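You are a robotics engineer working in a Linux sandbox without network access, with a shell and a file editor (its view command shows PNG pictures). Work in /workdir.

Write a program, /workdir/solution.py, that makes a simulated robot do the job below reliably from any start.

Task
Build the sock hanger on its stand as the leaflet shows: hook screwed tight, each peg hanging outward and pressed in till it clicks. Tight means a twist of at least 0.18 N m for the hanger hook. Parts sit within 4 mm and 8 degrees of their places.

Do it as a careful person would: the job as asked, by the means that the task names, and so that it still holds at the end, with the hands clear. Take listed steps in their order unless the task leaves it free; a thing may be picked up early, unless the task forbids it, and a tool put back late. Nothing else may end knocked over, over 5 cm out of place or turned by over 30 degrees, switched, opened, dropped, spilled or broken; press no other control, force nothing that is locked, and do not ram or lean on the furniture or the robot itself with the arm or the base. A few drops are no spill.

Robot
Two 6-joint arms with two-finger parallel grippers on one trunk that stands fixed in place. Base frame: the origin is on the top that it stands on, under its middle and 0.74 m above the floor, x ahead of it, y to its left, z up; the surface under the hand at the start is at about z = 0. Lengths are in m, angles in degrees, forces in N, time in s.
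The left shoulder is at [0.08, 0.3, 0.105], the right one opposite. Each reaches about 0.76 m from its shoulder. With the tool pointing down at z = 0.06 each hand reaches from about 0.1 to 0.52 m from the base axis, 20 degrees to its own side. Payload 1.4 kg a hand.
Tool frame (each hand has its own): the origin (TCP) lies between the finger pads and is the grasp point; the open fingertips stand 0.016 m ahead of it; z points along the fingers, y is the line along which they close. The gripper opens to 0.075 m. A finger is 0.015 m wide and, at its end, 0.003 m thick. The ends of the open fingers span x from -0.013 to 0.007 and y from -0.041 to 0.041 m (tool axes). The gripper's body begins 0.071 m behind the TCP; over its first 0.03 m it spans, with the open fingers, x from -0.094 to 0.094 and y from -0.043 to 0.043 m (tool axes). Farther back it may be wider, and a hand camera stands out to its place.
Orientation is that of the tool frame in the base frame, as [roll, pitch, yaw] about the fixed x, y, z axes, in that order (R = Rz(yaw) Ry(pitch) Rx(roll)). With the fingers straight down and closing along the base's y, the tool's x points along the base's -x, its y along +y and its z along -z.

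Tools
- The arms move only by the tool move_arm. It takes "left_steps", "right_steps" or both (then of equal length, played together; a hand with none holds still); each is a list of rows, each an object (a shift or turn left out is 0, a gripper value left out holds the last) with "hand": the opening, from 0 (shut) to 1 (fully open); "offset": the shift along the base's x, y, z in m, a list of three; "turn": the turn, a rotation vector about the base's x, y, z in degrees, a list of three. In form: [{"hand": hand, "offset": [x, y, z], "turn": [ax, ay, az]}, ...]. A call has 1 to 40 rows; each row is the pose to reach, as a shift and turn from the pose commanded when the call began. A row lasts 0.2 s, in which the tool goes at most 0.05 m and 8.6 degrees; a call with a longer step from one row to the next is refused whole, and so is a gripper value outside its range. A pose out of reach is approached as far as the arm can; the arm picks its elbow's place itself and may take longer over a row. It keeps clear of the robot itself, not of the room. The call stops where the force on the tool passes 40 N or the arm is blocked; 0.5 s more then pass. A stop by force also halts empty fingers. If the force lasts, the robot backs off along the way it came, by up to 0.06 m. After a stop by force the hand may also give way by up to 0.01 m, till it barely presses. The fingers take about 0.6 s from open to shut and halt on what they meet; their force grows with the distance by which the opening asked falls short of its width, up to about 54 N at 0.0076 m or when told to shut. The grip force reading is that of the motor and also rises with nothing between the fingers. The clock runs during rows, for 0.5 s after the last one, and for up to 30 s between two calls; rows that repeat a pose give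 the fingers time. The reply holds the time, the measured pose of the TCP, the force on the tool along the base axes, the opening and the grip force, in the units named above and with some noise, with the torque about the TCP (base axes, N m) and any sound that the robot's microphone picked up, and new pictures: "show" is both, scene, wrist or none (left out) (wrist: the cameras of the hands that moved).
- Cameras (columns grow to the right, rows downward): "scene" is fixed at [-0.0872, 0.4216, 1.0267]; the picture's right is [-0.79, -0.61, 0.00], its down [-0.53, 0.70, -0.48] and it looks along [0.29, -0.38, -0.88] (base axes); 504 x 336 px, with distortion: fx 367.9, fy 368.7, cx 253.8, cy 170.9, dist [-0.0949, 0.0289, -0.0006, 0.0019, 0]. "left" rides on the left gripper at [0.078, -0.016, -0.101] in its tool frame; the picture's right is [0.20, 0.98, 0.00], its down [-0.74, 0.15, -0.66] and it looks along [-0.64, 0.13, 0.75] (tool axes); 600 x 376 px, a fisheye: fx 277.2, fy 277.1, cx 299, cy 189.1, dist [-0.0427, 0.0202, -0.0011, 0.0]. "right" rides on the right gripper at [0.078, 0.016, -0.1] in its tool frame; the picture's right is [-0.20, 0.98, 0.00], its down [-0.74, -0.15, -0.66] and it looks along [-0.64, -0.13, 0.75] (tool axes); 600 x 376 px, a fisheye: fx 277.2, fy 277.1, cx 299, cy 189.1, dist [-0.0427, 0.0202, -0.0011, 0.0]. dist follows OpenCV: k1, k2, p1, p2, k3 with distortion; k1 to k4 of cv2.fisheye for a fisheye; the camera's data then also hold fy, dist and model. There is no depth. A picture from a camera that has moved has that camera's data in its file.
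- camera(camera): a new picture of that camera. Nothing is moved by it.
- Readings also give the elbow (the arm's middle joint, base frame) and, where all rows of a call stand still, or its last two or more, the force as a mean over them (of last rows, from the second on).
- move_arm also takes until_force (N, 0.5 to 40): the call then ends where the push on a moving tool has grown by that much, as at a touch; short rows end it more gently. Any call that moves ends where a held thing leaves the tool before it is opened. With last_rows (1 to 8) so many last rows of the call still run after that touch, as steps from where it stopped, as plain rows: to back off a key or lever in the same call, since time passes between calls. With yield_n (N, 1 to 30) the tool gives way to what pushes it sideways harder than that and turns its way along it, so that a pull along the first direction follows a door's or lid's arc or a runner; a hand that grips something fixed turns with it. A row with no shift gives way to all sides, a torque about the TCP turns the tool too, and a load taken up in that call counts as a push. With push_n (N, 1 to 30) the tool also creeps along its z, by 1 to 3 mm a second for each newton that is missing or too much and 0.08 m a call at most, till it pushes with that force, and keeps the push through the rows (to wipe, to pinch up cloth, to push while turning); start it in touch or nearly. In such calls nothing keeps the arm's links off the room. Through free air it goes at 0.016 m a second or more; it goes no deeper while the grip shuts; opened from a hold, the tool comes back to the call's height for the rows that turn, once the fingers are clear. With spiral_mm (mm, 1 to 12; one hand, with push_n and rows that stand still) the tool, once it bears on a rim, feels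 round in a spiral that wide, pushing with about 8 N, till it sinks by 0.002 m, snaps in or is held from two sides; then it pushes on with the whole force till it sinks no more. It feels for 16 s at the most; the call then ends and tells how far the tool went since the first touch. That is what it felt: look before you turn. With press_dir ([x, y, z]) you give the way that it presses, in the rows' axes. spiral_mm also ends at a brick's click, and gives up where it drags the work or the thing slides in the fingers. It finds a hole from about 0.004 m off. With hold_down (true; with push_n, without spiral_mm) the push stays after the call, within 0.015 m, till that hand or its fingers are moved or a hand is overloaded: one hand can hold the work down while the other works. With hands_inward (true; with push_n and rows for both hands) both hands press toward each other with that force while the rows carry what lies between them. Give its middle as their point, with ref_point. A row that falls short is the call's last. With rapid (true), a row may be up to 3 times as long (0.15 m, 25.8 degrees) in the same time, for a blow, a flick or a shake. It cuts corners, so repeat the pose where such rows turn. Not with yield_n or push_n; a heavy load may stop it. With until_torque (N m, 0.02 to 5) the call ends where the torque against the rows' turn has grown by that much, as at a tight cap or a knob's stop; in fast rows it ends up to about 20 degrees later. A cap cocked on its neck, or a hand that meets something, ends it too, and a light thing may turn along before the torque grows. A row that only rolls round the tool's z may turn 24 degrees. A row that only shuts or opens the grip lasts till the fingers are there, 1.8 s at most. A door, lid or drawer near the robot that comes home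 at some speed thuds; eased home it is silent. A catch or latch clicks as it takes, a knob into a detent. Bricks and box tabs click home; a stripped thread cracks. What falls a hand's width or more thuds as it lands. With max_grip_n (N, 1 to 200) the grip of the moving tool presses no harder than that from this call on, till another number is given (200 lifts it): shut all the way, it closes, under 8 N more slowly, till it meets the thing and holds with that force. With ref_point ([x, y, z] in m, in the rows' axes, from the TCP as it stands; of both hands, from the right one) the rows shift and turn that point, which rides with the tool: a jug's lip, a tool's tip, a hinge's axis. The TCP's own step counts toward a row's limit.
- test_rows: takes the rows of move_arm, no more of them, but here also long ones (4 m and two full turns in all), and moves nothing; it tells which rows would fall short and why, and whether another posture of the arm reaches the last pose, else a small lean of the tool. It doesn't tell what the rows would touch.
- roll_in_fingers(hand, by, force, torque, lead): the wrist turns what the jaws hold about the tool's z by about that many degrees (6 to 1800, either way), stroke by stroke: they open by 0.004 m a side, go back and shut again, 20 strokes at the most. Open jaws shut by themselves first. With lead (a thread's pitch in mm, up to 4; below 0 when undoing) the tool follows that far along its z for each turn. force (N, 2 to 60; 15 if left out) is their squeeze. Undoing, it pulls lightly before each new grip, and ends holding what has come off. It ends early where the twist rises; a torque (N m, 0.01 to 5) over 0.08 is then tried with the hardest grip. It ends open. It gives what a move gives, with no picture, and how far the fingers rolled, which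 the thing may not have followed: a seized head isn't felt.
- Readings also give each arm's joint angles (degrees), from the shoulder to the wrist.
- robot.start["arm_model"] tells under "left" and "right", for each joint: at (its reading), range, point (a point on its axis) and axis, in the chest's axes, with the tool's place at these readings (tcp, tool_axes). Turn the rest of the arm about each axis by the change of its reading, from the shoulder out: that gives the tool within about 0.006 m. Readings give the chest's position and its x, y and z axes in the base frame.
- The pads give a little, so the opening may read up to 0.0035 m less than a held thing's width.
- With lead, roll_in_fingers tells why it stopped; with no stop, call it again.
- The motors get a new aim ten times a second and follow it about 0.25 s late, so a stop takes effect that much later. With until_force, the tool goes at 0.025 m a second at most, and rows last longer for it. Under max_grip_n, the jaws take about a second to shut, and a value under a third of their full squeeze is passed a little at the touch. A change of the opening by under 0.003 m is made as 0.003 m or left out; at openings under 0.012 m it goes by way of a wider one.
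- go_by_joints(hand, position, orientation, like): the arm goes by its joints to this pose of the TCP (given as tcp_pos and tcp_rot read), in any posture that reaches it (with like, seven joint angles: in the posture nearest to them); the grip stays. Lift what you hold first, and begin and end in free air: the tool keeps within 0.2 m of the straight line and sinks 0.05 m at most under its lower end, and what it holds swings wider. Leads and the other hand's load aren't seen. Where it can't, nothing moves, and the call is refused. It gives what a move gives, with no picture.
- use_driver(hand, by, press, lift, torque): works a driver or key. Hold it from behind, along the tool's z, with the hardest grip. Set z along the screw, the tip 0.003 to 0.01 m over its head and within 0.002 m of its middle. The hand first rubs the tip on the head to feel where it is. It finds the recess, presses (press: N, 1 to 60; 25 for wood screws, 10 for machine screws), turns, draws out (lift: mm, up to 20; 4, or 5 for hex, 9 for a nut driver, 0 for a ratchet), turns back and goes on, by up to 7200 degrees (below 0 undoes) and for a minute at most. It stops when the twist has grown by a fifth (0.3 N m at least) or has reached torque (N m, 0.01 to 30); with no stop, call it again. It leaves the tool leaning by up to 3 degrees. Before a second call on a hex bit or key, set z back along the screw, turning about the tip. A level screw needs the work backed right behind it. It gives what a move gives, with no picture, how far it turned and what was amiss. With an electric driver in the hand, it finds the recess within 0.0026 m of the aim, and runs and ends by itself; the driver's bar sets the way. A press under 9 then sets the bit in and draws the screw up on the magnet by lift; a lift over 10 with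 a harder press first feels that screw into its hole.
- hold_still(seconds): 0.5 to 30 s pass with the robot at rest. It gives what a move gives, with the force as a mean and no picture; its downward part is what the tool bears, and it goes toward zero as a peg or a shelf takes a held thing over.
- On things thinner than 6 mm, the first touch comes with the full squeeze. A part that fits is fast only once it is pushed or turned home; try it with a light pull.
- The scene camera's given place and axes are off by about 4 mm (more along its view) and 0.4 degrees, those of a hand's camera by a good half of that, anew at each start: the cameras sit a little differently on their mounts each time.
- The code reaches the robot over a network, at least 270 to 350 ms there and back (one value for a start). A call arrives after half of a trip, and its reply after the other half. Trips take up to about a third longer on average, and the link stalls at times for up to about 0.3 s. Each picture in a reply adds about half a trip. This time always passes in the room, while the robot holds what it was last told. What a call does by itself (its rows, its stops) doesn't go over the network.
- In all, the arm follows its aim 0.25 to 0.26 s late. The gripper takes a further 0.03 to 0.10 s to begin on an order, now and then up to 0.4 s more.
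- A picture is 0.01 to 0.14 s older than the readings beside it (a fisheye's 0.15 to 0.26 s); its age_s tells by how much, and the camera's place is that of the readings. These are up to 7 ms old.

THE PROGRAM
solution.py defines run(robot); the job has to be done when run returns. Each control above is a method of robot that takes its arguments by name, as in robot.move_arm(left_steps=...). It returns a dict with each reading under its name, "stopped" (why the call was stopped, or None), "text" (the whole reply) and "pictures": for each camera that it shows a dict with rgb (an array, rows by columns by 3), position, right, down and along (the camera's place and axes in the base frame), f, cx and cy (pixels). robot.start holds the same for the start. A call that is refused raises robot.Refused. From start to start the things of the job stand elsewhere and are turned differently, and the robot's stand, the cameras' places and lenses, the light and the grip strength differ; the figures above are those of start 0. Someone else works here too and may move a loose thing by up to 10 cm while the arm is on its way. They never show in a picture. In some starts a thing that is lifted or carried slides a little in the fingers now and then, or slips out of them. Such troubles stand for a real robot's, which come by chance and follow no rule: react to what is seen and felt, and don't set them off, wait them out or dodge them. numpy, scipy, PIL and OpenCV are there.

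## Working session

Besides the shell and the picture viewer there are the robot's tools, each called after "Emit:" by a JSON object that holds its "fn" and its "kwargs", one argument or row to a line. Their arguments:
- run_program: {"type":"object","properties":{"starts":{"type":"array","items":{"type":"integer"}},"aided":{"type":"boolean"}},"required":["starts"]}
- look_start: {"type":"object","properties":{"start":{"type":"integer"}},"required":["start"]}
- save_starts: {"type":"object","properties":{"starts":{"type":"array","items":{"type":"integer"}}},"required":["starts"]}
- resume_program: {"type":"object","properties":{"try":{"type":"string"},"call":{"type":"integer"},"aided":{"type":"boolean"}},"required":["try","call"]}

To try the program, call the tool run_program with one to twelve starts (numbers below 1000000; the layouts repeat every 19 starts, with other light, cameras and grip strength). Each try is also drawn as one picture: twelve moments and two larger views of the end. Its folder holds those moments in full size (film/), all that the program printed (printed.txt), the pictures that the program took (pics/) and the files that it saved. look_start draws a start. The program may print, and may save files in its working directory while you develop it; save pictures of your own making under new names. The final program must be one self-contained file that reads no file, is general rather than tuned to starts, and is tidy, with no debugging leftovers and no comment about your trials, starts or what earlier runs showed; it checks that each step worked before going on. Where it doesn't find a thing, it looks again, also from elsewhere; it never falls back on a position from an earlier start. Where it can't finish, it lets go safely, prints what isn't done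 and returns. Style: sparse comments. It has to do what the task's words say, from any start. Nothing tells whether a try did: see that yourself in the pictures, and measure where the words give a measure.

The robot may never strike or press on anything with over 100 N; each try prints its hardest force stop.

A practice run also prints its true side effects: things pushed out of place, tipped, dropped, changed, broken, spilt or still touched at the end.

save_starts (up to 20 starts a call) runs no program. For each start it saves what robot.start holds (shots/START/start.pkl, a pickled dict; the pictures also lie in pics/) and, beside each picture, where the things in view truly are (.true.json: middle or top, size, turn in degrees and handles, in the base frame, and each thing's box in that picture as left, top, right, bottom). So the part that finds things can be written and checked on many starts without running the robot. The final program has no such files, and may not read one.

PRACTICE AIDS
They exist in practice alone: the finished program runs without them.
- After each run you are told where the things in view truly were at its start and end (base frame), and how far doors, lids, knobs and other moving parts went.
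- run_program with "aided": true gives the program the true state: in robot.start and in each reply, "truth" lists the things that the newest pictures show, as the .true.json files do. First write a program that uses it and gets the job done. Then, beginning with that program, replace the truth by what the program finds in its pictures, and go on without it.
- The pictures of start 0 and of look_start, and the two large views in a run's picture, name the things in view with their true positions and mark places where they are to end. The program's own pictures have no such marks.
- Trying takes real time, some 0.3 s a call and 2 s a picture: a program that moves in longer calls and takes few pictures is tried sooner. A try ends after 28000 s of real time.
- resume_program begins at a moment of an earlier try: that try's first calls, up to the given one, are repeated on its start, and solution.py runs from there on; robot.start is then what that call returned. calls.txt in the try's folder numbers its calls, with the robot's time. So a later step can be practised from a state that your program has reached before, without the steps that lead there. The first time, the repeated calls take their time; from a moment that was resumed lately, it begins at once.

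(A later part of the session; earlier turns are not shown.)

```bash
cd /workdir; cat src/m_job.py src/n_fasten.py src/z_dev.py exp/e5.py; cat build.py lg.sh
```

```text
# ---------------------------------------------------------------- putting parts in their places

class Builder(Skills):
    def __init__(self, robot):
        super().__init__(robot)
        self.filled, self.busy = {}, None

    def place(self, kind, slot):
        """Where a part belongs, going by the parts under it as they were last seen."""
        if kind is HUBS:
            return self.world.stand.T @ shift(0, 0, 0.070)
        hub = self.filled[HUBS, 0].T
        hub = flat(*hub[:3, 3], yaw_of(hub))
        if kind is ARMS:
            return hub @ flat(0, 0, 0.020, slot * 45 * DEG) @ shift(0.030, 0, 0)
        if kind is PEGS:
            arm = self.filled[ARMS, slot].T
            return flat(*apply(arm, (0.0905, 0, 0.0145)), yaw_of(arm))
        return hub @ shift(0, 0, 0.032 if kind is COVERS else 0.050)

    def variants(self, kind):
        """The ways in which a part may be offered to its place, with their costs."""
        if kind is PEGS:
            return [(np.eye(4), 0.0), (pose((-0.0004, 0, 0), rot((0, -5 * DEG, 0))), 2.0)]
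        count = {HUBS: 4, COVERS: 12, HOOKS: 24}.get(kind, 1)
        return [(flat(0, 0, 0, k * 2 * math.pi / count), 0.0) for k in range(count)]

    def goals(self, kind, slot):
        return [(self.place(kind, slot) @ V, extra) for V, extra in self.variants(kind)]

    def seat(self, hand, place, attempts=3):
        """Lowers the held part into its place; place() tells where that now is."""
        thing = hand.thing
        kind = thing.kind

        def tool(dz):
            return raised(place() @ inv(thing.T), dz)

        def height(reply):
            self.look(hand, reply)
            return self.proud(hand, place())

        height(self.travel(hand, self.above(hand, tool(kind.entry), 0.012), picture=True))
        for _ in range(attempts):
            height(hand.go(tool(kind.entry + 0.005), picture=True))
            hand.settle(tool(kind.entry + 0.004), (0.7, 0.7, 3), apply(thing.T, kind.tip))
            level, reach = kind.entry, 0.007
            for _ in range(8):
                target = tool(max(level - reach, kind.proud - 0.002))
                now = height(hand.go(target, 0.003, True, picture=True))
                if now > max(level - 0.002, kind.proud + 0.0015):
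                    now = height(hand.wiggle(target, 0.002, apply(thing.T, kind.tip), 1.5 * DEG, picture=True))
                if now < kind.proud + 0.0015:
                    return True
                if now > level - 0.002:
                    break
                level, reach = now, 0.009
        return False

    def proud(self, hand, place):
        tip = hand.thing.kind.tip
        return (apply(hand.T @ hand.thing.T, tip) - apply(place, tip))[2]

    def release(self, hand, spread=SEATED):
        """Lets go, rises and looks how the part has come to rest."""
        grasp = hand.thing.grasp
        hand.send([hand.read])
        thing = hand.let_go()
        hand.grip(grasp.open)
        reply = hand.go(self.above(hand, hand.T, 0.03), 0.01, picture=True)
        self.locate(hand, thing, reply, spread)
        return thing

    def set_down(self, hand, spot):
        thing = hand.thing
        self.look(hand, self.travel(hand, self.above(hand, spot @ inv(thing.T), 0.018), picture=True))
        T = spot @ inv(thing.T)
        hand.go(raised(T, 0.007))
        hand.settle(raised(T, 0.006), (3, 3, 2), tries=2)
        hand.go(raised(T, -0.004), 0.003, True)
        self.release(hand, doubt(2, 2, 1.5, 0.5, 0.5, 2))
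        thing.T = thing.kind.rested(thing.T)

    def step(self, kind):
        planner = Planner(self.world, kind)
        slots = {k: self.goals(kind, k) for k in range(kind.count) if (kind, k) not in self.filled}
        thing, hand, grasp, slot, spot = planner.next_move(self.world.of(kind, False), slots, self.busy)
        self.busy = hand
        self.park(self.other(hand))
        self.pick(hand, thing, grasp)
        if spot is not None:
            return self.set_down(hand, spot)
        goals = slots[slot]
        if kind is HOOKS:
            goals = [(T, abs(wrap(heading_of(T @ grasp.T) - self.bearing(hand) - 45 * DEG)) / (15 * DEG)) for T, _ in goals]
        variant = self.variants(kind)[planner.placing(hand, grasp, goals)[1]][0]
        if not self.seat(hand, lambda: self.place(kind, slot) @ variant):
            raise Trouble(f"the {kind.name} does not go in")
        if kind is HOOKS:
            self.start_thread(hand)
        self.release(hand)
        thing.built, self.filled[kind, slot] = True, thing

    def bearing(self, hand):
        x, y = (self.world.stand.T[:3, 3] - hand.chain.base)[:2]
        return math.atan2(y, x)


# ---------------------------------------------------------------- screwing the hook on, pressing the pegs in

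QUARTER = math.pi / 2
WRENCH = [hook_grasp(quarter, 50) for quarter in range(4)]
PITCH = 0.0015
PUSHES = [Grasp((0, 0, 0), heading, tilt, 0, lean_cost(tilt, 15), 0,
                shift(*(rot(UP * heading * DEG) @ (0.006 * math.cos(tilt * DEG) * np.sign(tilt + 1), 0, 0.0072))) @ shift(0.001, 0, 0))
          for heading in range(0, 360, 30) for tilt in range(-10, 71, 10)]
HOLDS = [Grasp(rot(UP * (heading + side) * DEG) @ (-27, 0, 3.8), heading, tilt, 0, lean_cost(tilt, 50) + abs(side) / 100, 0)
         for heading in range(0, 360, 15) for side in (0, 50, -50) for tilt in range(30, 81, 10)]


class Job(Builder):
    def start_thread(self, hand):
        """Gives the hook its first part turn, as far round as the hand gets."""
        T, centre = raised(hand.T, -0.0015), self.place(HOOKS, 0)[:3, 3]
        angle = 0.0
        while angle > -100 * DEG and hand.room(pose(centre) @ flat(0, 0, 0.012, angle - 10 * DEG) @ pose(-centre) @ T) > 3 * DEG:
            angle -= 10 * DEG
        hand.sweep(T, centre, angle)

    def swing(self, hand, hook):
        """How far to either side of its bearing a hand can swing round the hook."""
        around, centre = obstacles(self.world, hand, [hook], False), hook.T[:3, 3]
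        for half in range(0, 56, 4):
            for side in (1, -1):
                T = flat(*centre, self.bearing(hand) + side * half * DEG) @ WRENCH[0].T
                if hand.room(T) < 3 * DEG or around.gap(hand.shapes(T, STROKE)) < 0.008:
                    return (half - 4) * DEG
        return 52 * DEG

    def screw(self):
        """Quarter turns, gripping the ring by its faces and by its rim in turn."""
        hook = self.filled[HOOKS, 0]
        hand = max(self.hands, key=lambda h: (self.swing(h, hook), h is self.busy))
        high = self.bearing(hand) + self.swing(hand, hook)
        low = high - 100 * DEG
        self.busy = hand
        self.park(self.other(hand))
        for stroke in range(40):
            heading = high - (high - yaw_of(hook.T)) % QUARTER
            grasp = WRENCH[round((heading - yaw_of(hook.T)) / QUARTER) % 4]
            T = flat(*hook.T[:3, 3], yaw_of(hook.T)) @ grasp.T
            picture = stroke % 3 == 0
            if stroke == 0:
                reply = self.travel(hand, T, STROKE, picture)
            else:
                turn = wrap(heading - heading_of(hand.T))
                back = pose(hook.T[:3, 3]) @ flat(0, 0, 0, -turn) @ pose(-hook.T[:3, 3]) @ T
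                reply = hand.sweep(back, hook.T[:3, 3], turn, opening=STROKE, picture=picture)
            if picture:
                self.locate(hand, hook, reply, doubt(1, 1, 1, 1.5, 1.5, 4 if stroke == 0 else 1.5))
                T = flat(*hook.T[:3, 3], yaw_of(hook.T)) @ grasp.T
                hand.settle(T, (1.2, 1.2, 3), tries=2)
            before = heading_of(hand.T)
            reply = hand.sweep(T, hook.T[:3, 3], low - heading, opening=grasp.width - 0.004, until_torque=0.2)
            turned = wrap(heading_of(hand.T) - before)
            hook.T = flat(*hook.T[:2, 3], hook.T[2, 3] + PITCH * turned / (2 * math.pi), yaw_of(hook.T) + turned)
            if self.stroke_done(hand, hook, grasp, reply):
                return

    def pushes(self, hand, slot):
        """The ways for a hand to press a peg: cost, grasp, and the hand's shapes and bones there."""
        peg, around, ways = self.filled[PEGS, slot], obstacles(self.world, hand, other=False), []
        for grasp in PUSHES:
            T = raised(flat(*peg.T[:3, 3], yaw_of(peg.T)) @ grasp.T, 0.003)
            cost = strain(hand, T, 0.0, around, 0.015)
            if cost is not None:
                q = hand.chain.solve(T)
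                ways.append((cost + grasp.cost + 0.3 * abs(q[5]), grasp, hand.shapes(T, 0.0), hand.bones(q)))
        return sorted(ways, key=lambda w: w[0])[:12]

    def plan_pressing(self, slots):
        """The hand to press, the pose in which the other holds the hanger down, and a grasp for each slot it can do."""
        best = (0.0, None)
        for hand in self.hands:
            holder, ways = self.other(hand), {slot: self.pushes(hand, slot) for slot in slots}
            around, holds = obstacles(self.world, holder, other=False), []
            for grasp in HOLDS if any(ways.values()) else ():
                T = self.place(COVERS, 0) @ grasp.T
                cost = strain(holder, raised(T, 0.003), 0.0, around, 0.02)
                if cost is not None:
                    holds.append((cost + grasp.cost, T))
            for cost, T in sorted(holds, key=lambda h: h[0])[:30]:
                body, bones, chosen = Obstacles(holder.shapes(T, 0.0)), holder.bones(holder.chain.solve(T)), {}
                for slot in slots:
                    for way in ways[slot]:
                        if cdist(way[3], bones).min() > ARMS_APART and body.gap(way[2], 0.031, 0.03) > 0.03:
                            chosen[slot] = way
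                            break
                worth = sum(10 - way[0] for way in chosen.values()) - cost
                if worth > best[0]:
                    best = worth, (hand, T, {slot: way[1] for slot, way in chosen.items()})
        if best[1] is None:
            raise Trouble("no way to press the last pegs")
        return best[1]

    def hold_down(self, hand, T):
        local = inv(self.place(COVERS, 0)) @ T
        self.look(hand, self.travel(hand, self.above(hand, T, 0.02), 0.0, picture=True))
        T = self.place(COVERS, 0) @ local
        hand.go(raised(T, 0.005))
        hand.go(raised(T, -0.007), 0.004, True)


# ================================================================ DEV ONLY
import pickle, time, os, traceback
np.set_printoptions(suppress=True, linewidth=200, precision=2)
CALLS = [0]
T0 = time.time()
def mm(v): return np.round(np.asarray(v) * 1000, 1)
def six(d): return np.round(np.asarray(d) / UNITS, 1)
def log(*a): print('[%d]' % CALLS[0], *a, flush=True)
class Proxy:
    def __init__(self, robot): self.r = robot; self.start = robot.start; self.Refused = robot.Refused; self.last = robot.start; self.truth = None
    def __getattr__(self, name):
        f = getattr(self.r, name)
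        def call(**kw):
            CALLS[0] += 1
            r = f(**kw); self.last = r
            extra = [l for l in r['text'].split('\n') if not l.startswith(('time', 'left_', 'right_', 'chest', 'left joints', 'right joints'))]
            if (extra or r['stopped']) and name != 'camera': log('   ', name, 'stopped:', r['stopped'], extra)
            if r.get('truth'): self.truth = r['truth']
            return r
        return call
def thing_name(t): return t.kind.name if t.kind else {STAND: 'stand', RACK: 'rack', LEAFLET: 'leaf'}[t.shape]
_look = Skills.look
def dev_look(self, hand, *a, **kw):
    t0 = time.time(); bodies = _look(self, hand, *a, **kw); view, eye = self.seen
    log('look', hand.name, 'eye', six(eye.off()), ' '.join('%s%s:%.2f/%d%s' % ('*' if b.held else '', thing_name(t), b.score, b.seen, str(six(b.off())).replace('  ', ' ') if (b.held or (t.kind and not t.built and not t.racked)) else '') for t, b in bodies.items() if b.seen), '%.1fs' % (time.time() - t0))
    im = cv2.resize(view.rgb[:, :, ::-1], None, fx=2, fy=2, interpolation=cv2.INTER_CUBIC)
    m = cv2.resize(view.free, None, fx=2, fy=2, interpolation=cv2.INTER_NEAREST) == 0
    im[m] = im[m] * 0.8 + 25
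    bl = [Body(t.shape, t.T) for t in self.world.standing() if t not in bodies]
    for b, parts in zip(bodies.values(), edge_points(view, eye, list(bodies.values()), bl)):
        for p in parts:
            for u, v in p[2]: cv2.circle(im, (int((u * 2 + .5) * 16), int((v * 2 + .5) * 16)), 10, (255, 0, 255) if b.held else (0, 0, 255), -1, cv2.LINE_AA, 4)
    os.makedirs('ov', exist_ok=True); cv2.imwrite('ov/%04d_%s.jpg' % (CALLS[0], hand.name), im[::-1, ::-1], [1, 85])
    pickle.dump((hand.name, hand.mount, hand.width(), hand.q, hand.lash, hand.read, eye.T, eye.prior, [(thing_name(t), b.T, b.held, b.score, b.seen, t.built) for t, b in bodies.items()]), open('ov/%04d.pkl' % CALLS[0], 'wb'))
    return bodies
Skills.look = dev_look
def singletons():
    out = {}
    for k, v in globals().items():
        if isinstance(v, (Shape, Kind)) or (isinstance(v, type) and v.__module__ == Shape.__module__): out[k] = v
    return out
def save(job, name):
    S = {id(v): k for k, v in singletons().items()}; S[id(job.robot)] = 'ROBOT'; memo = {}
    def enc(o):
        if id(o) in S: return ('@', S[id(o)])
        if type(o).__module__ == Shape.__module__:
            if id(o) not in memo:
                memo[id(o)] = None; memo[id(o)] = (type(o).__name__, {k: enc(v) for k, v in o.__dict__.items() if k != 'seen'})
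            return ('#', id(o))
        if isinstance(o, (list, tuple)): return ('L' if isinstance(o, list) else 'T', [enc(v) for v in o])
        if isinstance(o, dict): return ('D', [(enc(k), enc(v)) for k, v in o.items()])
        return ('=', o)
    root = enc(job)
    pickle.dump((root, memo, CALLS[0]), open('ck_%04d.pkl' % CALLS[0], 'wb')); log('CHECKPOINT', name, 'real %.0fs' % (time.time() - T0), 'sim', job.robot.last.get('time'))
def load(path, robot):
    root, memo, n = pickle.load(open(path, 'rb')); S = singletons(); S['ROBOT'] = robot
    objs = {k: object.__new__(S[c]) for k, (c, _) in memo.items()}
    def dec(o):
        t, v = o
        return S[v] if t == '@' else objs[v] if t == '#' else [dec(x) for x in v] if t == 'L' else tuple(dec(x) for x in v) if t == 'T' else {dec(a): dec(b) for a, b in v} if t == 'D' else v
    for k, (c, d) in memo.items(): objs[k].__dict__.update({a: dec(b) for a, b in d.items()})
    CALLS[0] = n
    return dec(root)
def state(hand, T=None, point=(0, 0, 0), tag=''):
    log(tag, hand.name, 'pos', mm(apply(hand.T, point)), 'miss', mm(hand.miss(T, point)) if T is not None else '', 'rot', six(between(T, hand.T))[3:] if T is not None else '', 'F', hand.force, 'M', hand.torque, 'open', mm(hand.opening), 'room %.0f' % (hand.chain.room(hand.q) / DEG))
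def wrap_method(cls, name, after=None, before=None):
    f = getattr(cls, name)
    def g(self, *a, **k):
        if before: before(self, *a, **k)
        r = f(self, *a, **k)
        if after: after(self, r, *a, **k)
        return r
    setattr(cls, name, g)
def gname(g): return '%s/%d/%d' % (np.round(g.name[0]).astype(int).tolist(), g.name[1], g.name[2])
def brief(T): return '%s yaw %.1f tilt %.1f' % (mm(T[:3, 3]), yaw_of(T) / DEG, tilt_of(T) / DEG)
wrap_method(Planner, 'next_move', lambda s, r, *a: log('PLAN', s.kind.name, mm(r[0].middle()), r[1].name, gname(r[2]), 'slot', r[3], '' if r[4] is None else 'RELAY ' + brief(r[4])))
wrap_method(Builder, 'proud', lambda s, r, hand, place: log('   part off', six(between(place, hand.T @ hand.thing.T)), 'tip %.1f' % (r * 1000), 'F', hand.force, 'M', hand.torque, 'lag', six(between(hand.sent, hand.read))[:3]))
wrap_method(Builder, 'release', lambda s, r, *a: log('   released', r.kind.name, brief(r.T)))
wrap_method(Hand, 'wiggle', before=lambda s, *a, **k: log('   wiggle'))
wrap_method(Skills, 'follow_hanger', lambda s, r, *a: log('   hanger %.2f/%d' % (s.whole.score, s.whole.seen), six(s.whole.off())))
def joints(hand, tag):
    q = hand.chain.solve(hand.sent); q0 = hand.chain.solve(hand.read)
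    log(tag, 'true', mm(hand.T[:3, 3]), 'lag', mm(hand.read[:3, 3] - hand.sent[:3, 3]), np.round(rotvec(hand.read[:3, :3] @ hand.sent[:3, :3].T) / DEG, 1), 'dq', None if q is None or q0 is None else np.round((q0 - q) / DEG, 2), 'F', hand.force, 'M', hand.torque)
def stroke_done(job,hand,hook,grasp,reply):
    z=(hook.T[2,3]-job.place(HOOKS,0)[2,3])
    job.n=getattr(job,'n',0)+1
    log('STROKE',job.n,gname(grasp),'z %.1f'%(z*1000),'yaw %.0f'%(yaw_of(hook.T)/DEG),'head %.0f'%((heading_of(hand.T)-job.bearing(hand))/DEG),'open',mm(hand.opening),'grip',reply[hand.name+'_finger_force'],'F',hand.force,'M',hand.torque,'t',reply['text'].split('\n')[0],'real %.0f'%(time.time()-T0))
    if reply['stopped'] and job.n>12:
        job.stops=getattr(job,'stops',0)+1
        if job.stops>=2 or z<.002:
            hand.grip(STROKE); r=hand.go(job.above(hand,hand.T,.02),picture=True); job.look(hand,r,hook,SEATED); log('hook',brief(inv(job.place(HOOKS,0))@hook.T)); return True
Job.stroke_done=stroke_done
_seat=Job.seat
def seat(job,hand,place,attempts=3):
    thing=hand.thing
    if thing.kind is not PEGS: return _seat(job,hand,place,attempts)
    kind=PEGS
    def tool(dz): return raised(place()@inv(thing.T),dz)
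    def height(reply): job.look(hand,reply); return job.proud(hand,place())
    height(job.travel(hand,job.above(hand,tool(kind.entry),0.012),picture=True))
    for _ in range(3):
        height(hand.go(tool(kind.entry+0.005),picture=True))
        hand.settle(tool(kind.entry+0.004),(0.6,0.6,3),apply(thing.T,kind.tip)); job.proud(hand,place())
        first=not job.world.of(PEGS,True)
        for dz in ((9,7,5,3,1,-1) if first else (6,2,-1)):
            now=height(hand.go(tool(dz*MM),.002,True,picture=True))
            if now>dz*MM+.002:
                now=height(hand.wiggle(tool(dz*MM),.0015,apply(thing.T,kind.tip),1.5*DEG,picture=True))
                if now>dz*MM+.002: break
        if now<.007: return True
    return False
Job.seat=seat
def recover(job,e):
    log('TROUBLE',e); w=job.world
    for hand in job.hands:
        if hand.thing:
            hand.go(job.above(hand,hand.T,.03)); th=hand.thing; pl=Planner(w,th.kind)
            spot=next(T for T in pl.spots(th,th.kind.rests[:1]) if pl.cost(hand,th.grasp,T,.03)<2)
            job.set_down(hand,spot)
    if isinstance(e,Lost):
        w.things.remove(e.thing); w.discover(*job.seen)
        if not w.complete(): job.survey()
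        log('complete',w.complete())
def build(job,kind):
    fails=0
    while len(job.world.of(kind,True))<kind.count and job.world.of(kind,False) and fails<3:
        try: job.step(kind)
        except Trouble as e:
            fails+=1
            try: recover(job,e)
            except Trouble as e: log('TROUBLE2',e)
    save(job,kind.name)
def press(job,hand,slot,grasp):
    peg=job.filled[PEGS,slot]
    def tool(dz): return raised(flat(*peg.T[:3,3],yaw_of(job.place(PEGS,slot)))@grasp.T,dz)
    job.locate(hand,peg,job.travel(hand,job.above(hand,tool(0),.018),0.0,picture=True),SEATED)
    log('PEG',slot,gname(grasp),six(between(job.place(PEGS,slot),peg.T)))
    hand.go(tool(.005)); hand.settle(tool(.004),(1,1,3),apply(inv(grasp.T),(0,0,.0072)),2); joints(hand,'  above')
    T=tool(0); z0=T[2,3]
    for dz in (2,5,8,11,14,18,22,26,30):
        r=hand.go(raised(T,-dz*MM),.002,True); joints(hand,'  push %d miss %s'%(dz,mm(hand.miss(T))))
        if 'click' in r['text'] or r['stopped'] or hand.force[2]>34: break
    job.look(hand,None,peg,SEATED); log('  pressed',six(between(job.place(PEGS,slot),peg.T)))
    r=hand.go(job.above(hand,T,.018),.01,picture=True); job.look(hand,r,peg,SEATED); log('  after',six(between(job.place(PEGS,slot),peg.T)))
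def strip(job):
    hook=job.filled[HOOKS,0]; hand=job.hands[0]; job.park(job.hands[1])
    high=job.bearing(hand)+55*DEG
    for rep in range(3):
        heading=high-(high-yaw_of(hook.T))%QUARTER; grasp=WRENCH[round((heading-yaw_of(hook.T))/QUARTER)%4]
        T=flat(*hook.T[:3,3],yaw_of(hook.T))@grasp.T
        job.look(hand,job.travel(hand,T,STROKE,True),hook,doubt(1,1,1,1.5,1.5,4)); T=flat(*hook.T[:3,3],yaw_of(hook.T))@grasp.T
        hand.settle(T,(1,1,3),tries=2); hand.grip(0.0); c=hook.T[:3,3]; h0=heading_of(hand.T); log('STRIP',gname(grasp))
        a=0
        while heading+a*DEG>high-110*DEG:
            a-=3; r=hand.go(pose(c)@flat(0,0,0,a*DEG)@pose(-c)@T,.002,True,picture=a%15==0); joints(hand,'  cmd %d turned %.1f open %.1f'%(a,wrap(heading_of(hand.T)-h0)/DEG,hand.opening*1000))
            if a%15==0: job.look(hand,r)
            if 'crack' in r['text'] or r['stopped'] or abs(hand.torque[2])>1.5: hand.send([hand.read]); hand.grip(STROKE); return
        hook.T=flat(*c,yaw_of(hook.T)+wrap(heading_of(hand.T)-h0)); hand.send([hand.read]); hand.grip(STROKE)
def run(robot):
    robot=Proxy(robot); job=Job(robot); w=job.world
    for h in job.hands: h.find_fingers(robot.start)
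    job.survey()
    for t in w.fixtures()+w.things: log(thing_name(t),mm(t.middle()),round(yaw_of(t.T)/DEG),round(t.sure,2))
    for h in job.hands: job.park(h)
    for h in job.hands: job.get_bearings(h); job.park(h)
    save(job,'bearings')
    for kind in (HUBS,ARMS,COVERS,HOOKS): build(job,kind)
    job.screw(); save(job,'screwed')
    build(job,PEGS)
    left=[s for s in range(8) if (PEGS,s) in job.filled]
    try:
        while left:
            hand,T,ch=job.plan_pressing(left); holder=job.other(hand)
            log('PRESS',hand.name,{s:gname(g) for s,g in ch.items()},'hold',mm(T[:3,3]-w.stand.T[:3,3]),round(heading_of(T)/DEG),round(180-tilt_of(T)/DEG))
            job.park(hand); job.hold_down(holder,T); joints(holder,'holder')
            for s in sorted(ch,key=lambda s:wrap(s*45*DEG-heading_of(T))):
                left.remove(s)
                try: press(job,hand,s,ch[s])
                except Trouble as e: log('TROUBLE',e)
                holder.note(robot.last); joints(holder,'holder')
            job.park(hand); holder.go(job.above(holder,holder.T,.025))
    except Exception: traceback.print_exc()
    save(job,'pressed')
    for h in job.hands: job.park(h)
    robot.camera(camera='scene')
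    strip(job)
import sys,glob
# build.py            -> final solution.py
# build.py exp.py [ck] -> dev build with the experiment's run()
src=''.join(open(f).read() for f in sorted(glob.glob('/workdir/src/[a-y]_*.py')))
if len(sys.argv)>1:
    src+=open('/workdir/src/z_dev.py').read()+'\nCK=%r\n'%('/workdir/'+sys.argv[2] if len(sys.argv)>2 else None)+open(sys.argv[1]).read()
compile(src,'solution.py','exec')
open('/workdir/solution.py','w').write(src); print(len(src.split('\n')),'lines')
#!/bin/bash
# compact log: lg.sh run [grep-v pattern]
sed -E 's/ (stand|leaf|rack|peg|hook|hub|arm|cover):[0-9.]+\/[0-9]+( |$)/ /g; s/ (stand|leaf|rack|peg|hook|hub|arm|cover):[0-9.]+\/[0-9]+( |$)/ /g; s/ (stand|leaf|rack|peg|hook|hub|arm|cover):[0-9.]+\/[0-9]+( |$)/ /g; s/  +/ /g' runs/$1*/printed.txt | cut -c1-170
```

View /workdir/start0/pics/000_scene.png

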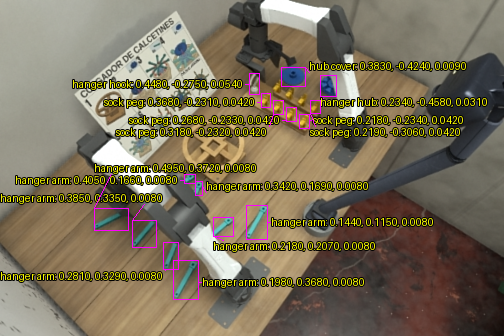

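```bash
cd /workdir; ls runs; ls runs/014_start2 runs/014_start2/ov; ./lg.sh 014_start2 | tail -75; cat dev.py sim.py lib.py mont.py | head -120
```

```text
002_start0
003_start0
004_start0
005_start0
006_start0
006_start1
006_start2
007_start3
007_start4
008_start0
009_start0
010_start0
011_start0
012_start0
013_start1
013_start2
014_start1
014_start2
runs/014_start2:
calls.txt
ck_0019.pkl
ck_0091.pkl
film
film.png
ov
pics
printed.txt
solution.py

runs/014_start2/ov:
0012.pkl
0012_left.jpg
0013.pkl
0013_left.jpg
0014.pkl
0014_left.jpg
0016.pkl
0016_right.jpg
0017.pkl
0017_right.jpg
0018.pkl
0018_right.jpg
0020.pkl
0020_left.jpg
0022.pkl
0022_left.jpg
0028.pkl
0028_left.jpg
0029.pkl
0029_left.jpg
0032.pkl
0032_left.jpg
0033.pkl
0033_left.jpg
0034.pkl
0034_left.jpg
0037.pkl
0037_left.jpg
0038.pkl
0038_left.jpg
0039.pkl
0039_left.jpg
0042.pkl
0042_left.jpg
0043.pkl
0043_left.jpg
0045.pkl
0045_left.jpg
0051.pkl
0051_left.jpg
0052.pkl
0052_left.jpg
0054.pkl
0054_left.jpg
0058.pkl
0058_left.jpg
0059.pkl
0059_left.jpg
0061.pkl
0061_left.jpg
0062.pkl
0062_left.jpg
0063.pkl
0063_left.jpg
0069.pkl
0069_left.jpg
0070.pkl
0070_left.jpg
0071.pkl
0071_left.jpg
0074.pkl
0074_left.jpg
0075.pkl
0075_left.jpg
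0077.pkl
0077_left.jpg
0082.pkl
0082_left.jpg
0083.pkl
0083_left.jpg
[33] part off [-0.5 -4. 14.8 -1.4 0.2 0.1] tip 14.8 F [ 0.4 -1.4 3.2] M [0.03 0.13 0.01] lag [-3.9 -1. -4.1]
[34] look left eye [ 0.1 0.4 0.5 -0. 0.1 -0.1] peg:0.69/211 *hub:0.78/590[ 0.1 -0. -0.3 0.1 0.1 0.1] 0.3s
[34] part off [-0.2 2.2 18.7 0. -0.2 0.3] tip 18.7 F [-1.4 0.4 -1.6] M [-0.02 0. -0.02] lag [ 3.4 -2.1 0.4]
[37] look left eye [-0.1 0.1 -0.6 -0. -0.1 0.1] peg:0.74/161 *hub:0.79/590[ 0.1 -0.1 -0.3 -0. 0.1 0. ] 0.3s
[37] part off [ 0.7 -1.2 14.9 -0.7 -0. 0. ] tip 14.9 F [ 1.1 -1. 3.7] M [ 0.01 0.22 -0.02] lag [-1. -0.9 -5.6]
[37] wiggle
[38] look left eye [ 0.1 0.2 0.2 0.1 -0.1 0. ] peg:0.75/95 *hub:0.79/589[ 0.1 0. -0.2 0. 0.1 0. ] 0.2s
[38] part off [ 0.6 -5.3 14.9 -1.5 -0.1 0.6] tip 14.9 F [-1.9 -0.4 2.9] M [ 0.02 0.05 -0.01] lag [-4.4 -0.7 -4.4]
[39] look left eye [-0. -0.3 0.1 -0. -0. 0. ] peg:0.69/196 *hub:0.79/590[ 0. -0. -0.2 0. 0. 0.1] 0.2s
[39] part off [ 1.2 1.3 19.6 -0.3 -0.2 0.3] tip 19.6 F [-1.8 -0.1 -1.9] M [0.02 0. 0.01] lag [ 3.3 -0. -0.6]
[42] look left eye [ 0.4 0.5 -0.1 -0.2 0. -0.1] peg:0.74/153 *hub:0.79/589[ 0.1 -0. -0.2 -0.1 -0. 0.1] 0.3s
[42] part off [ 0.2 -1.7 14.9 -0.6 0. 0.2] tip 14.9 F [0.5 0. 4.6] M [ 0.02 0.21 -0.02] lag [-1.7 -0.2 -6. ]
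[42] wiggle
[43] look left eye [-0.2 -0.1 0.1 0. -0.1 0. ] peg:0.72/111 *hub:0.79/589[ 0.1 0. -0.2 -0. -0.1 -0.1] 0.3s
[43] part off [-0.6 -5.4 14.9 -1.7 0.1 0.1] tip 14.9 F [-1. -0.1 2.3] M [ 0.02 0.11 -0.03] lag [-3.9 0.2 -4.7]
[43] TROUBLE the hub does not go in
[45] look left eye [-2. 3.7 3.1 -0.3 -0.2 0.1] peg:0.52/174 *hub:0.78/588[-0. -0.1 -0.1 -0.1 0.1 -0.1] 0.5s
[51] look left eye [-0.6 0.4 0.5 -0.1 -0.1 0.1] peg:0.50/40 hub:0.76/720[ 0.3 -0.5 -0.3 -0. 0.1 -0.1] 0.3s
[51] released hub [224.8 269.3 0.5] yaw 0.3 tilt 0.2
[51] PLAN hub [224.8 269.2 31. ] left [0, 0, 34]/30/25 slot 0 
[52] look left eye [ 1.3 -2.7 2.1 0. -0.1 0.1] hub:0.76/737[ 0.5 -0.1 0.1 0. -0. -0. ] 0.5s
[54] look left eye [-0.3 -1. 0.6 0. 0. 0. ] hub:0.77/633[ 0.8 -0.6 0.1 -0. -0. 0.1] 0.3s
[58] look left eye [-0.5 0.4 -0.4 -0.3 0. 0.3] *hub:0.76/591[ 0.1 -0. -0.1 -0.3 0.1 0.2] 0.2s
[58] part off [-4.2 -1.2 25.2 0.5 1.4 -0.6] tip 25.2 F [-1.4 0.4 -2.3] M [-0.01 0. 0.02] lag [ 3.2 -0.2 0.2]
[59] look left eye [ 0. 0.2 0.3 -0.1 -0. 0.1] *hub:0.76/591[ 0.1 0. -0.2 0. 0.1 0. ] 0.2s
[59] part off [-1.1 -0.6 18.4 0.3 0.7 -0.1] tip 18.4 F [ 0.6 -0.2 -0.7] M [ 0.05 -0.03 0.01] lag [ 1.1 -0.6 -0.3]
[61] look left eye [-0.1 -0.2 -0.4 0. -0.1 0.1] *hub:0.76/591[ 0.1 0. -0.2 0.1 0.1 0.1] 0.2s
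[61] part off [ 0.5 -0.8 15. -0.3 -1.2 -0.2] tip 15.0 F [-0.1 -1. 5.1] M [-0.02 0.23 -0.01] lag [-2.1 -0.7 -6.8]
[61] wiggle
[62] look left eye [-0.4 0.2 0.1 -0. -0. 0. ] *hub:0.76/590[ 0. 0. -0.2 0.2 0.1 0. ] 0.2s
[62] part off [ 2.9 0.3 15. -0.4 -2.1 0.4] tip 15.0 F [-0.7 -0.5 4.1] M [0.01 0.16 0. ] lag [-3.5 -1.3 -6.3]
[63] look left eye [ 0.2 -0.2 0.1 0. 0. 0. ] *hub:0.76/591[ 0. -0. -0. -0.1 0. 0.1] 0.1s
[63] part off [-3.7 1.3 18.8 -0.3 -0.3 0.2] tip 18.8 F [-1.9 -0.9 -2. ] M [ 0.03 -0.02 0.02] lag [ 2.7 3. -1.1]
[69] look left eye [-0.2 0.4 0.1 -0.1 0. -0. ] *hub:0.76/591[ 0. -0. -0.1 -0. 0.2 -0. ] 0.2s
[69] part off [ 1.2 0.4 15. -0. -0.9 0. ] tip 15.0 F [0.1 0.2 3.7] M [-0.03 0.18 -0.01] lag [-2.4 0.1 -6.4]
[69] wiggle
[70] look left eye [ 0.4 -0.5 -0.2 0. 0. 0.1] *hub:0.77/590[ 0. 0. -0.2 0.1 0.2 0.1] 0.2s
[70] part off [ 4.3 -0.1 14.8 0.1 -1.7 -0.1] tip 14.8 F [-1.3 0. 2.5] M [ 0.02 0.05 -0.01] lag [-4.4 -1.3 -5.2]
[71] look left eye [-0.2 0.2 0.2 -0. -0. 0. ] *hub:0.76/591[ 0.1 -0. -0.2 -0.1 0. -0.1] 0.2s
[71] part off [-1.7 0.4 17.7 0.3 -0.2 -0.1] tip 17.7 F [-4. 0.8 -3.8] M [-0.02 -0.07 -0.04] lag [3.1 1.3 0.6]
[74] look left eye [-0.2 0.5 -0. -0.1 0. -0. ] *hub:0.76/591[ 0.1 -0. -0.2 -0. -0. 0.1] 0.2s
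[74] part off [ 0.8 0.1 14.8 0. -0.3 0.1] tip 14.8 F [ 1.4 -0.2 4.2] M [-0.01 0.17 -0.03] lag [-1.6 -0.7 -6. ]
[74] wiggle
[75] look left eye [ 0. -0.3 0. 0.1 0. 0.1] *hub:0.75/591[ 0.1 -0. -0.1 -0. -0.1 -0. ] 0.2s
[75] part off [ 3.4 0.5 14.8 0.1 -1.4 0.4] tip 14.8 F [-1.8 0.7 2. ] M [-0.01 0.02 0.03] lag [-3.2 -0.8 -5.3]
[75] TROUBLE the hub does not go in
[77] look left eye [ 1.2 -1.8 1. 0.2 0.1 0.2] *hub:0.76/593[ 0.1 -0.1 -0.3 -0.1 -0. -0. ] 0.3s
[82] look left eye [ 0.4 -0.3 0.2 -0.1 -0.1 -0.1] hub:0.78/724[-0.1 -0.3 -0.1 -0.1 0.1 0.3] 0.3s
[82] released hub [224.2 269.3 0.6] yaw 0.2 tilt 0.1
[82] PLAN hub [224.2 269.3 31. ] left [0, 0, 34]/300/25 slot 0 
[83] look left eye [-0.8 -0.8 0.7 0. -0. -0. ] peg:0.67/64 hub:0.05/572[-0.7 -1.2 0. 0. -0. -0.4] 0.3s
[83] TROUBLE the hub is not where it was
[91] complete False
[91] CHECKPOINT hub real 393s sim None
Traceback (most recent call last):
 File "solution.py", line 2037, in run
 for kind in (HUBS,ARMS,COVERS,HOOKS): build(job,kind)
 ~~~~~^^^^^^^^^^
 File "solution.py", line 1997, in build
 try: job.step(kind)
 ~~~~~~~~^^^^^^
 File "solution.py", line 1741, in step
 slots = {k: self.goals(kind, k) for k in range(kind.count) if (kind, k) not in self.filled}
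 ~~~~~~~~~~^^^^^^^^^
 File "solution.py", line 1684, in goals
 return [(self.place(kind, slot) @ V, extra) for V, extra in self.variants(kind)]
 ~~~~~~~~~~^^^^^^^^^^^^
 File "solution.py", line 1667, in place
 hub = self.filled[HUBS, 0].T
 ~~~~~~~~~~~^^^^^^^^^
KeyError: (<<run_path>.Kind object at 0x7f3ceffca350>, 0)
from lib import *
exec(open('/workdir/src/z_dev.py').read())
def looks(run):
    """(call, picture path, record) for every look of a run; record = name,mount,width,q,lash,read,eyeT,prior,items"""
    run=glob.glob('/workdir/runs/%s*'%run)[0]; out=[]
    pics=[(p,np.array(json.load(open(p[:-4]+'.json'))['position'])) for p in sorted(glob.glob(run+'/pics/*_left.png')+glob.glob(run+'/pics/*_right.png'))]
    for f in sorted(glob.glob(run+'/ov/*.pkl')):
        d=pickle.load(open(f,'rb')); name,read=d[0],d[5]
        want=apply(read,(0.078,0.016 if name=='right' else -0.016,-0.1005))
        c=[(norm(p[1]-want),k) for k,p in enumerate(pics) if name in p[0]][:3]
        if not c: continue
        k=next((k for e,k in c if e<0.003),None)
        if k is None: continue
        out.append((int(f[-8:-4]),pics[k][0],d)); pics=pics[k+1:]
    return out
from lib import *
class R: pass
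FIX=pickle.load(open('/workdir/fix.pkl','rb'))
def setup(k,upto=None):
    """A Job with the world taken from the truth; kinds in upto are built."""
    r=R(); r.start=shot(k); job=Job(r); w=job.world
    S,L=FIX[k]; w.stand,w.leaflet=Thing(STAND,S),Thing(LEAFLET,L); w.sides=S[1,3]+np.array([-.71,.62])
    for t in truths(k):
        T=flat(*t['centre'][:2],0,t['yaw']*DEG)
        if t['name']=='hanger arm': w.things.append(Thing(ARM,T@shift(-.0458,0,0),ARMS))
        if t['name']=='hanger hub': w.things.append(Thing(HUB,T,HUBS))
        if t['name']=='hub cover': w.things.append(Thing(COVER,T,COVERS))
        if t['name']=='hanger hook': w.rack=Thing(RACK,raised(T,.008)@inv(HOOK_ON_RACK))
    w.things += [Thing(PEG, w.rack.T @ L, PEGS) for L in PEGS_IN_RACK] + [Thing(HOOK, w.rack.T @ HOOK_ON_RACK, HOOKS)]
    for kind in upto or ():
        for s,t in enumerate(w.of(kind)[:kind.count]):
            t.T=job.place(kind,s); t.built=True; job.filled[kind,s]=t
    return job
import glob,os,json,pickle,sys,time
for f in sorted(glob.glob('/workdir/src/[a-y]_*.py')): exec(compile(open(f).read(),f,'exec'))
np.set_printoptions(suppress=True,linewidth=200,precision=2)
def loadv(path):
    p=json.load(open(path[:-4]+'.json')); p['rgb']=cv2.imread(path)[:,:,::-1].copy(); v=View(p); v.name=path; return v
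def shot(k): return pickle.load(open(f'/workdir/shots/{k}/start.pkl','rb'))
def truths(k):
    out={}
    for c in ('scene','left','right'):
        for t in json.load(open(f'/workdir/shots/{k}/pics/000_{c}.true.json'))['things']: out[(t['name'],tuple(t['centre']))]=t
    return list(out.values())
def overlay(view,objs,C):
    out=[np.zeros((0,2))]; Ts=[(s,inv(C)@T) for s,T in objs]
    for k,(s,T) in enumerate(Ts):
        i,uv,n=visible(view,s,T,Ts[:k]+Ts[k+1:]); out.append(uv)
    return np.vstack(out)

def mm(v): return np.round(np.asarray(v)*1000,1)
def six(d): return np.round(np.asarray(d)/UNITS,1)
import sys,cv2,numpy as np,os
# usage: mont.py out cols scale rot files...
out,cols,sc,rot=sys.argv[1],int(sys.argv[2]),float(sys.argv[3]),int(sys.argv[4])
ims=[]
for f in sys.argv[5:]:
    crop=None
    if '@' in f: f,c=f.split('@'); crop=list(map(int,c.split(',')))
    im=cv2.imread(f)
    if crop: im=im[crop[1]:crop[3],crop[0]:crop[2]]
    if rot and 'scene' not in f: im=im[::-1,::-1]
    im=cv2.resize(im,None,fx=sc,fy=sc,interpolation=cv2.INTER_CUBIC if sc>=1 else cv2.INTER_AREA)
    cv2.putText(im,os.path.basename(f)[:-4],(4,14),0,0.5,(0,255,255),1); ims.append(im)
H=max(i.shape[0] for i in ims);W=max(i.shape[1] for i in ims)
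ims=[cv2.copyMakeBorder(i,0,H-i.shape[0],0,W-i.shape[1],0) for i in ims]
while len(ims)%cols: ims.append(ims[0]*0)
cv2.imwrite(out,np.vstack([np.hstack(ims[r:r+cols]) for r in range(0,len(ims),cols)]))
```

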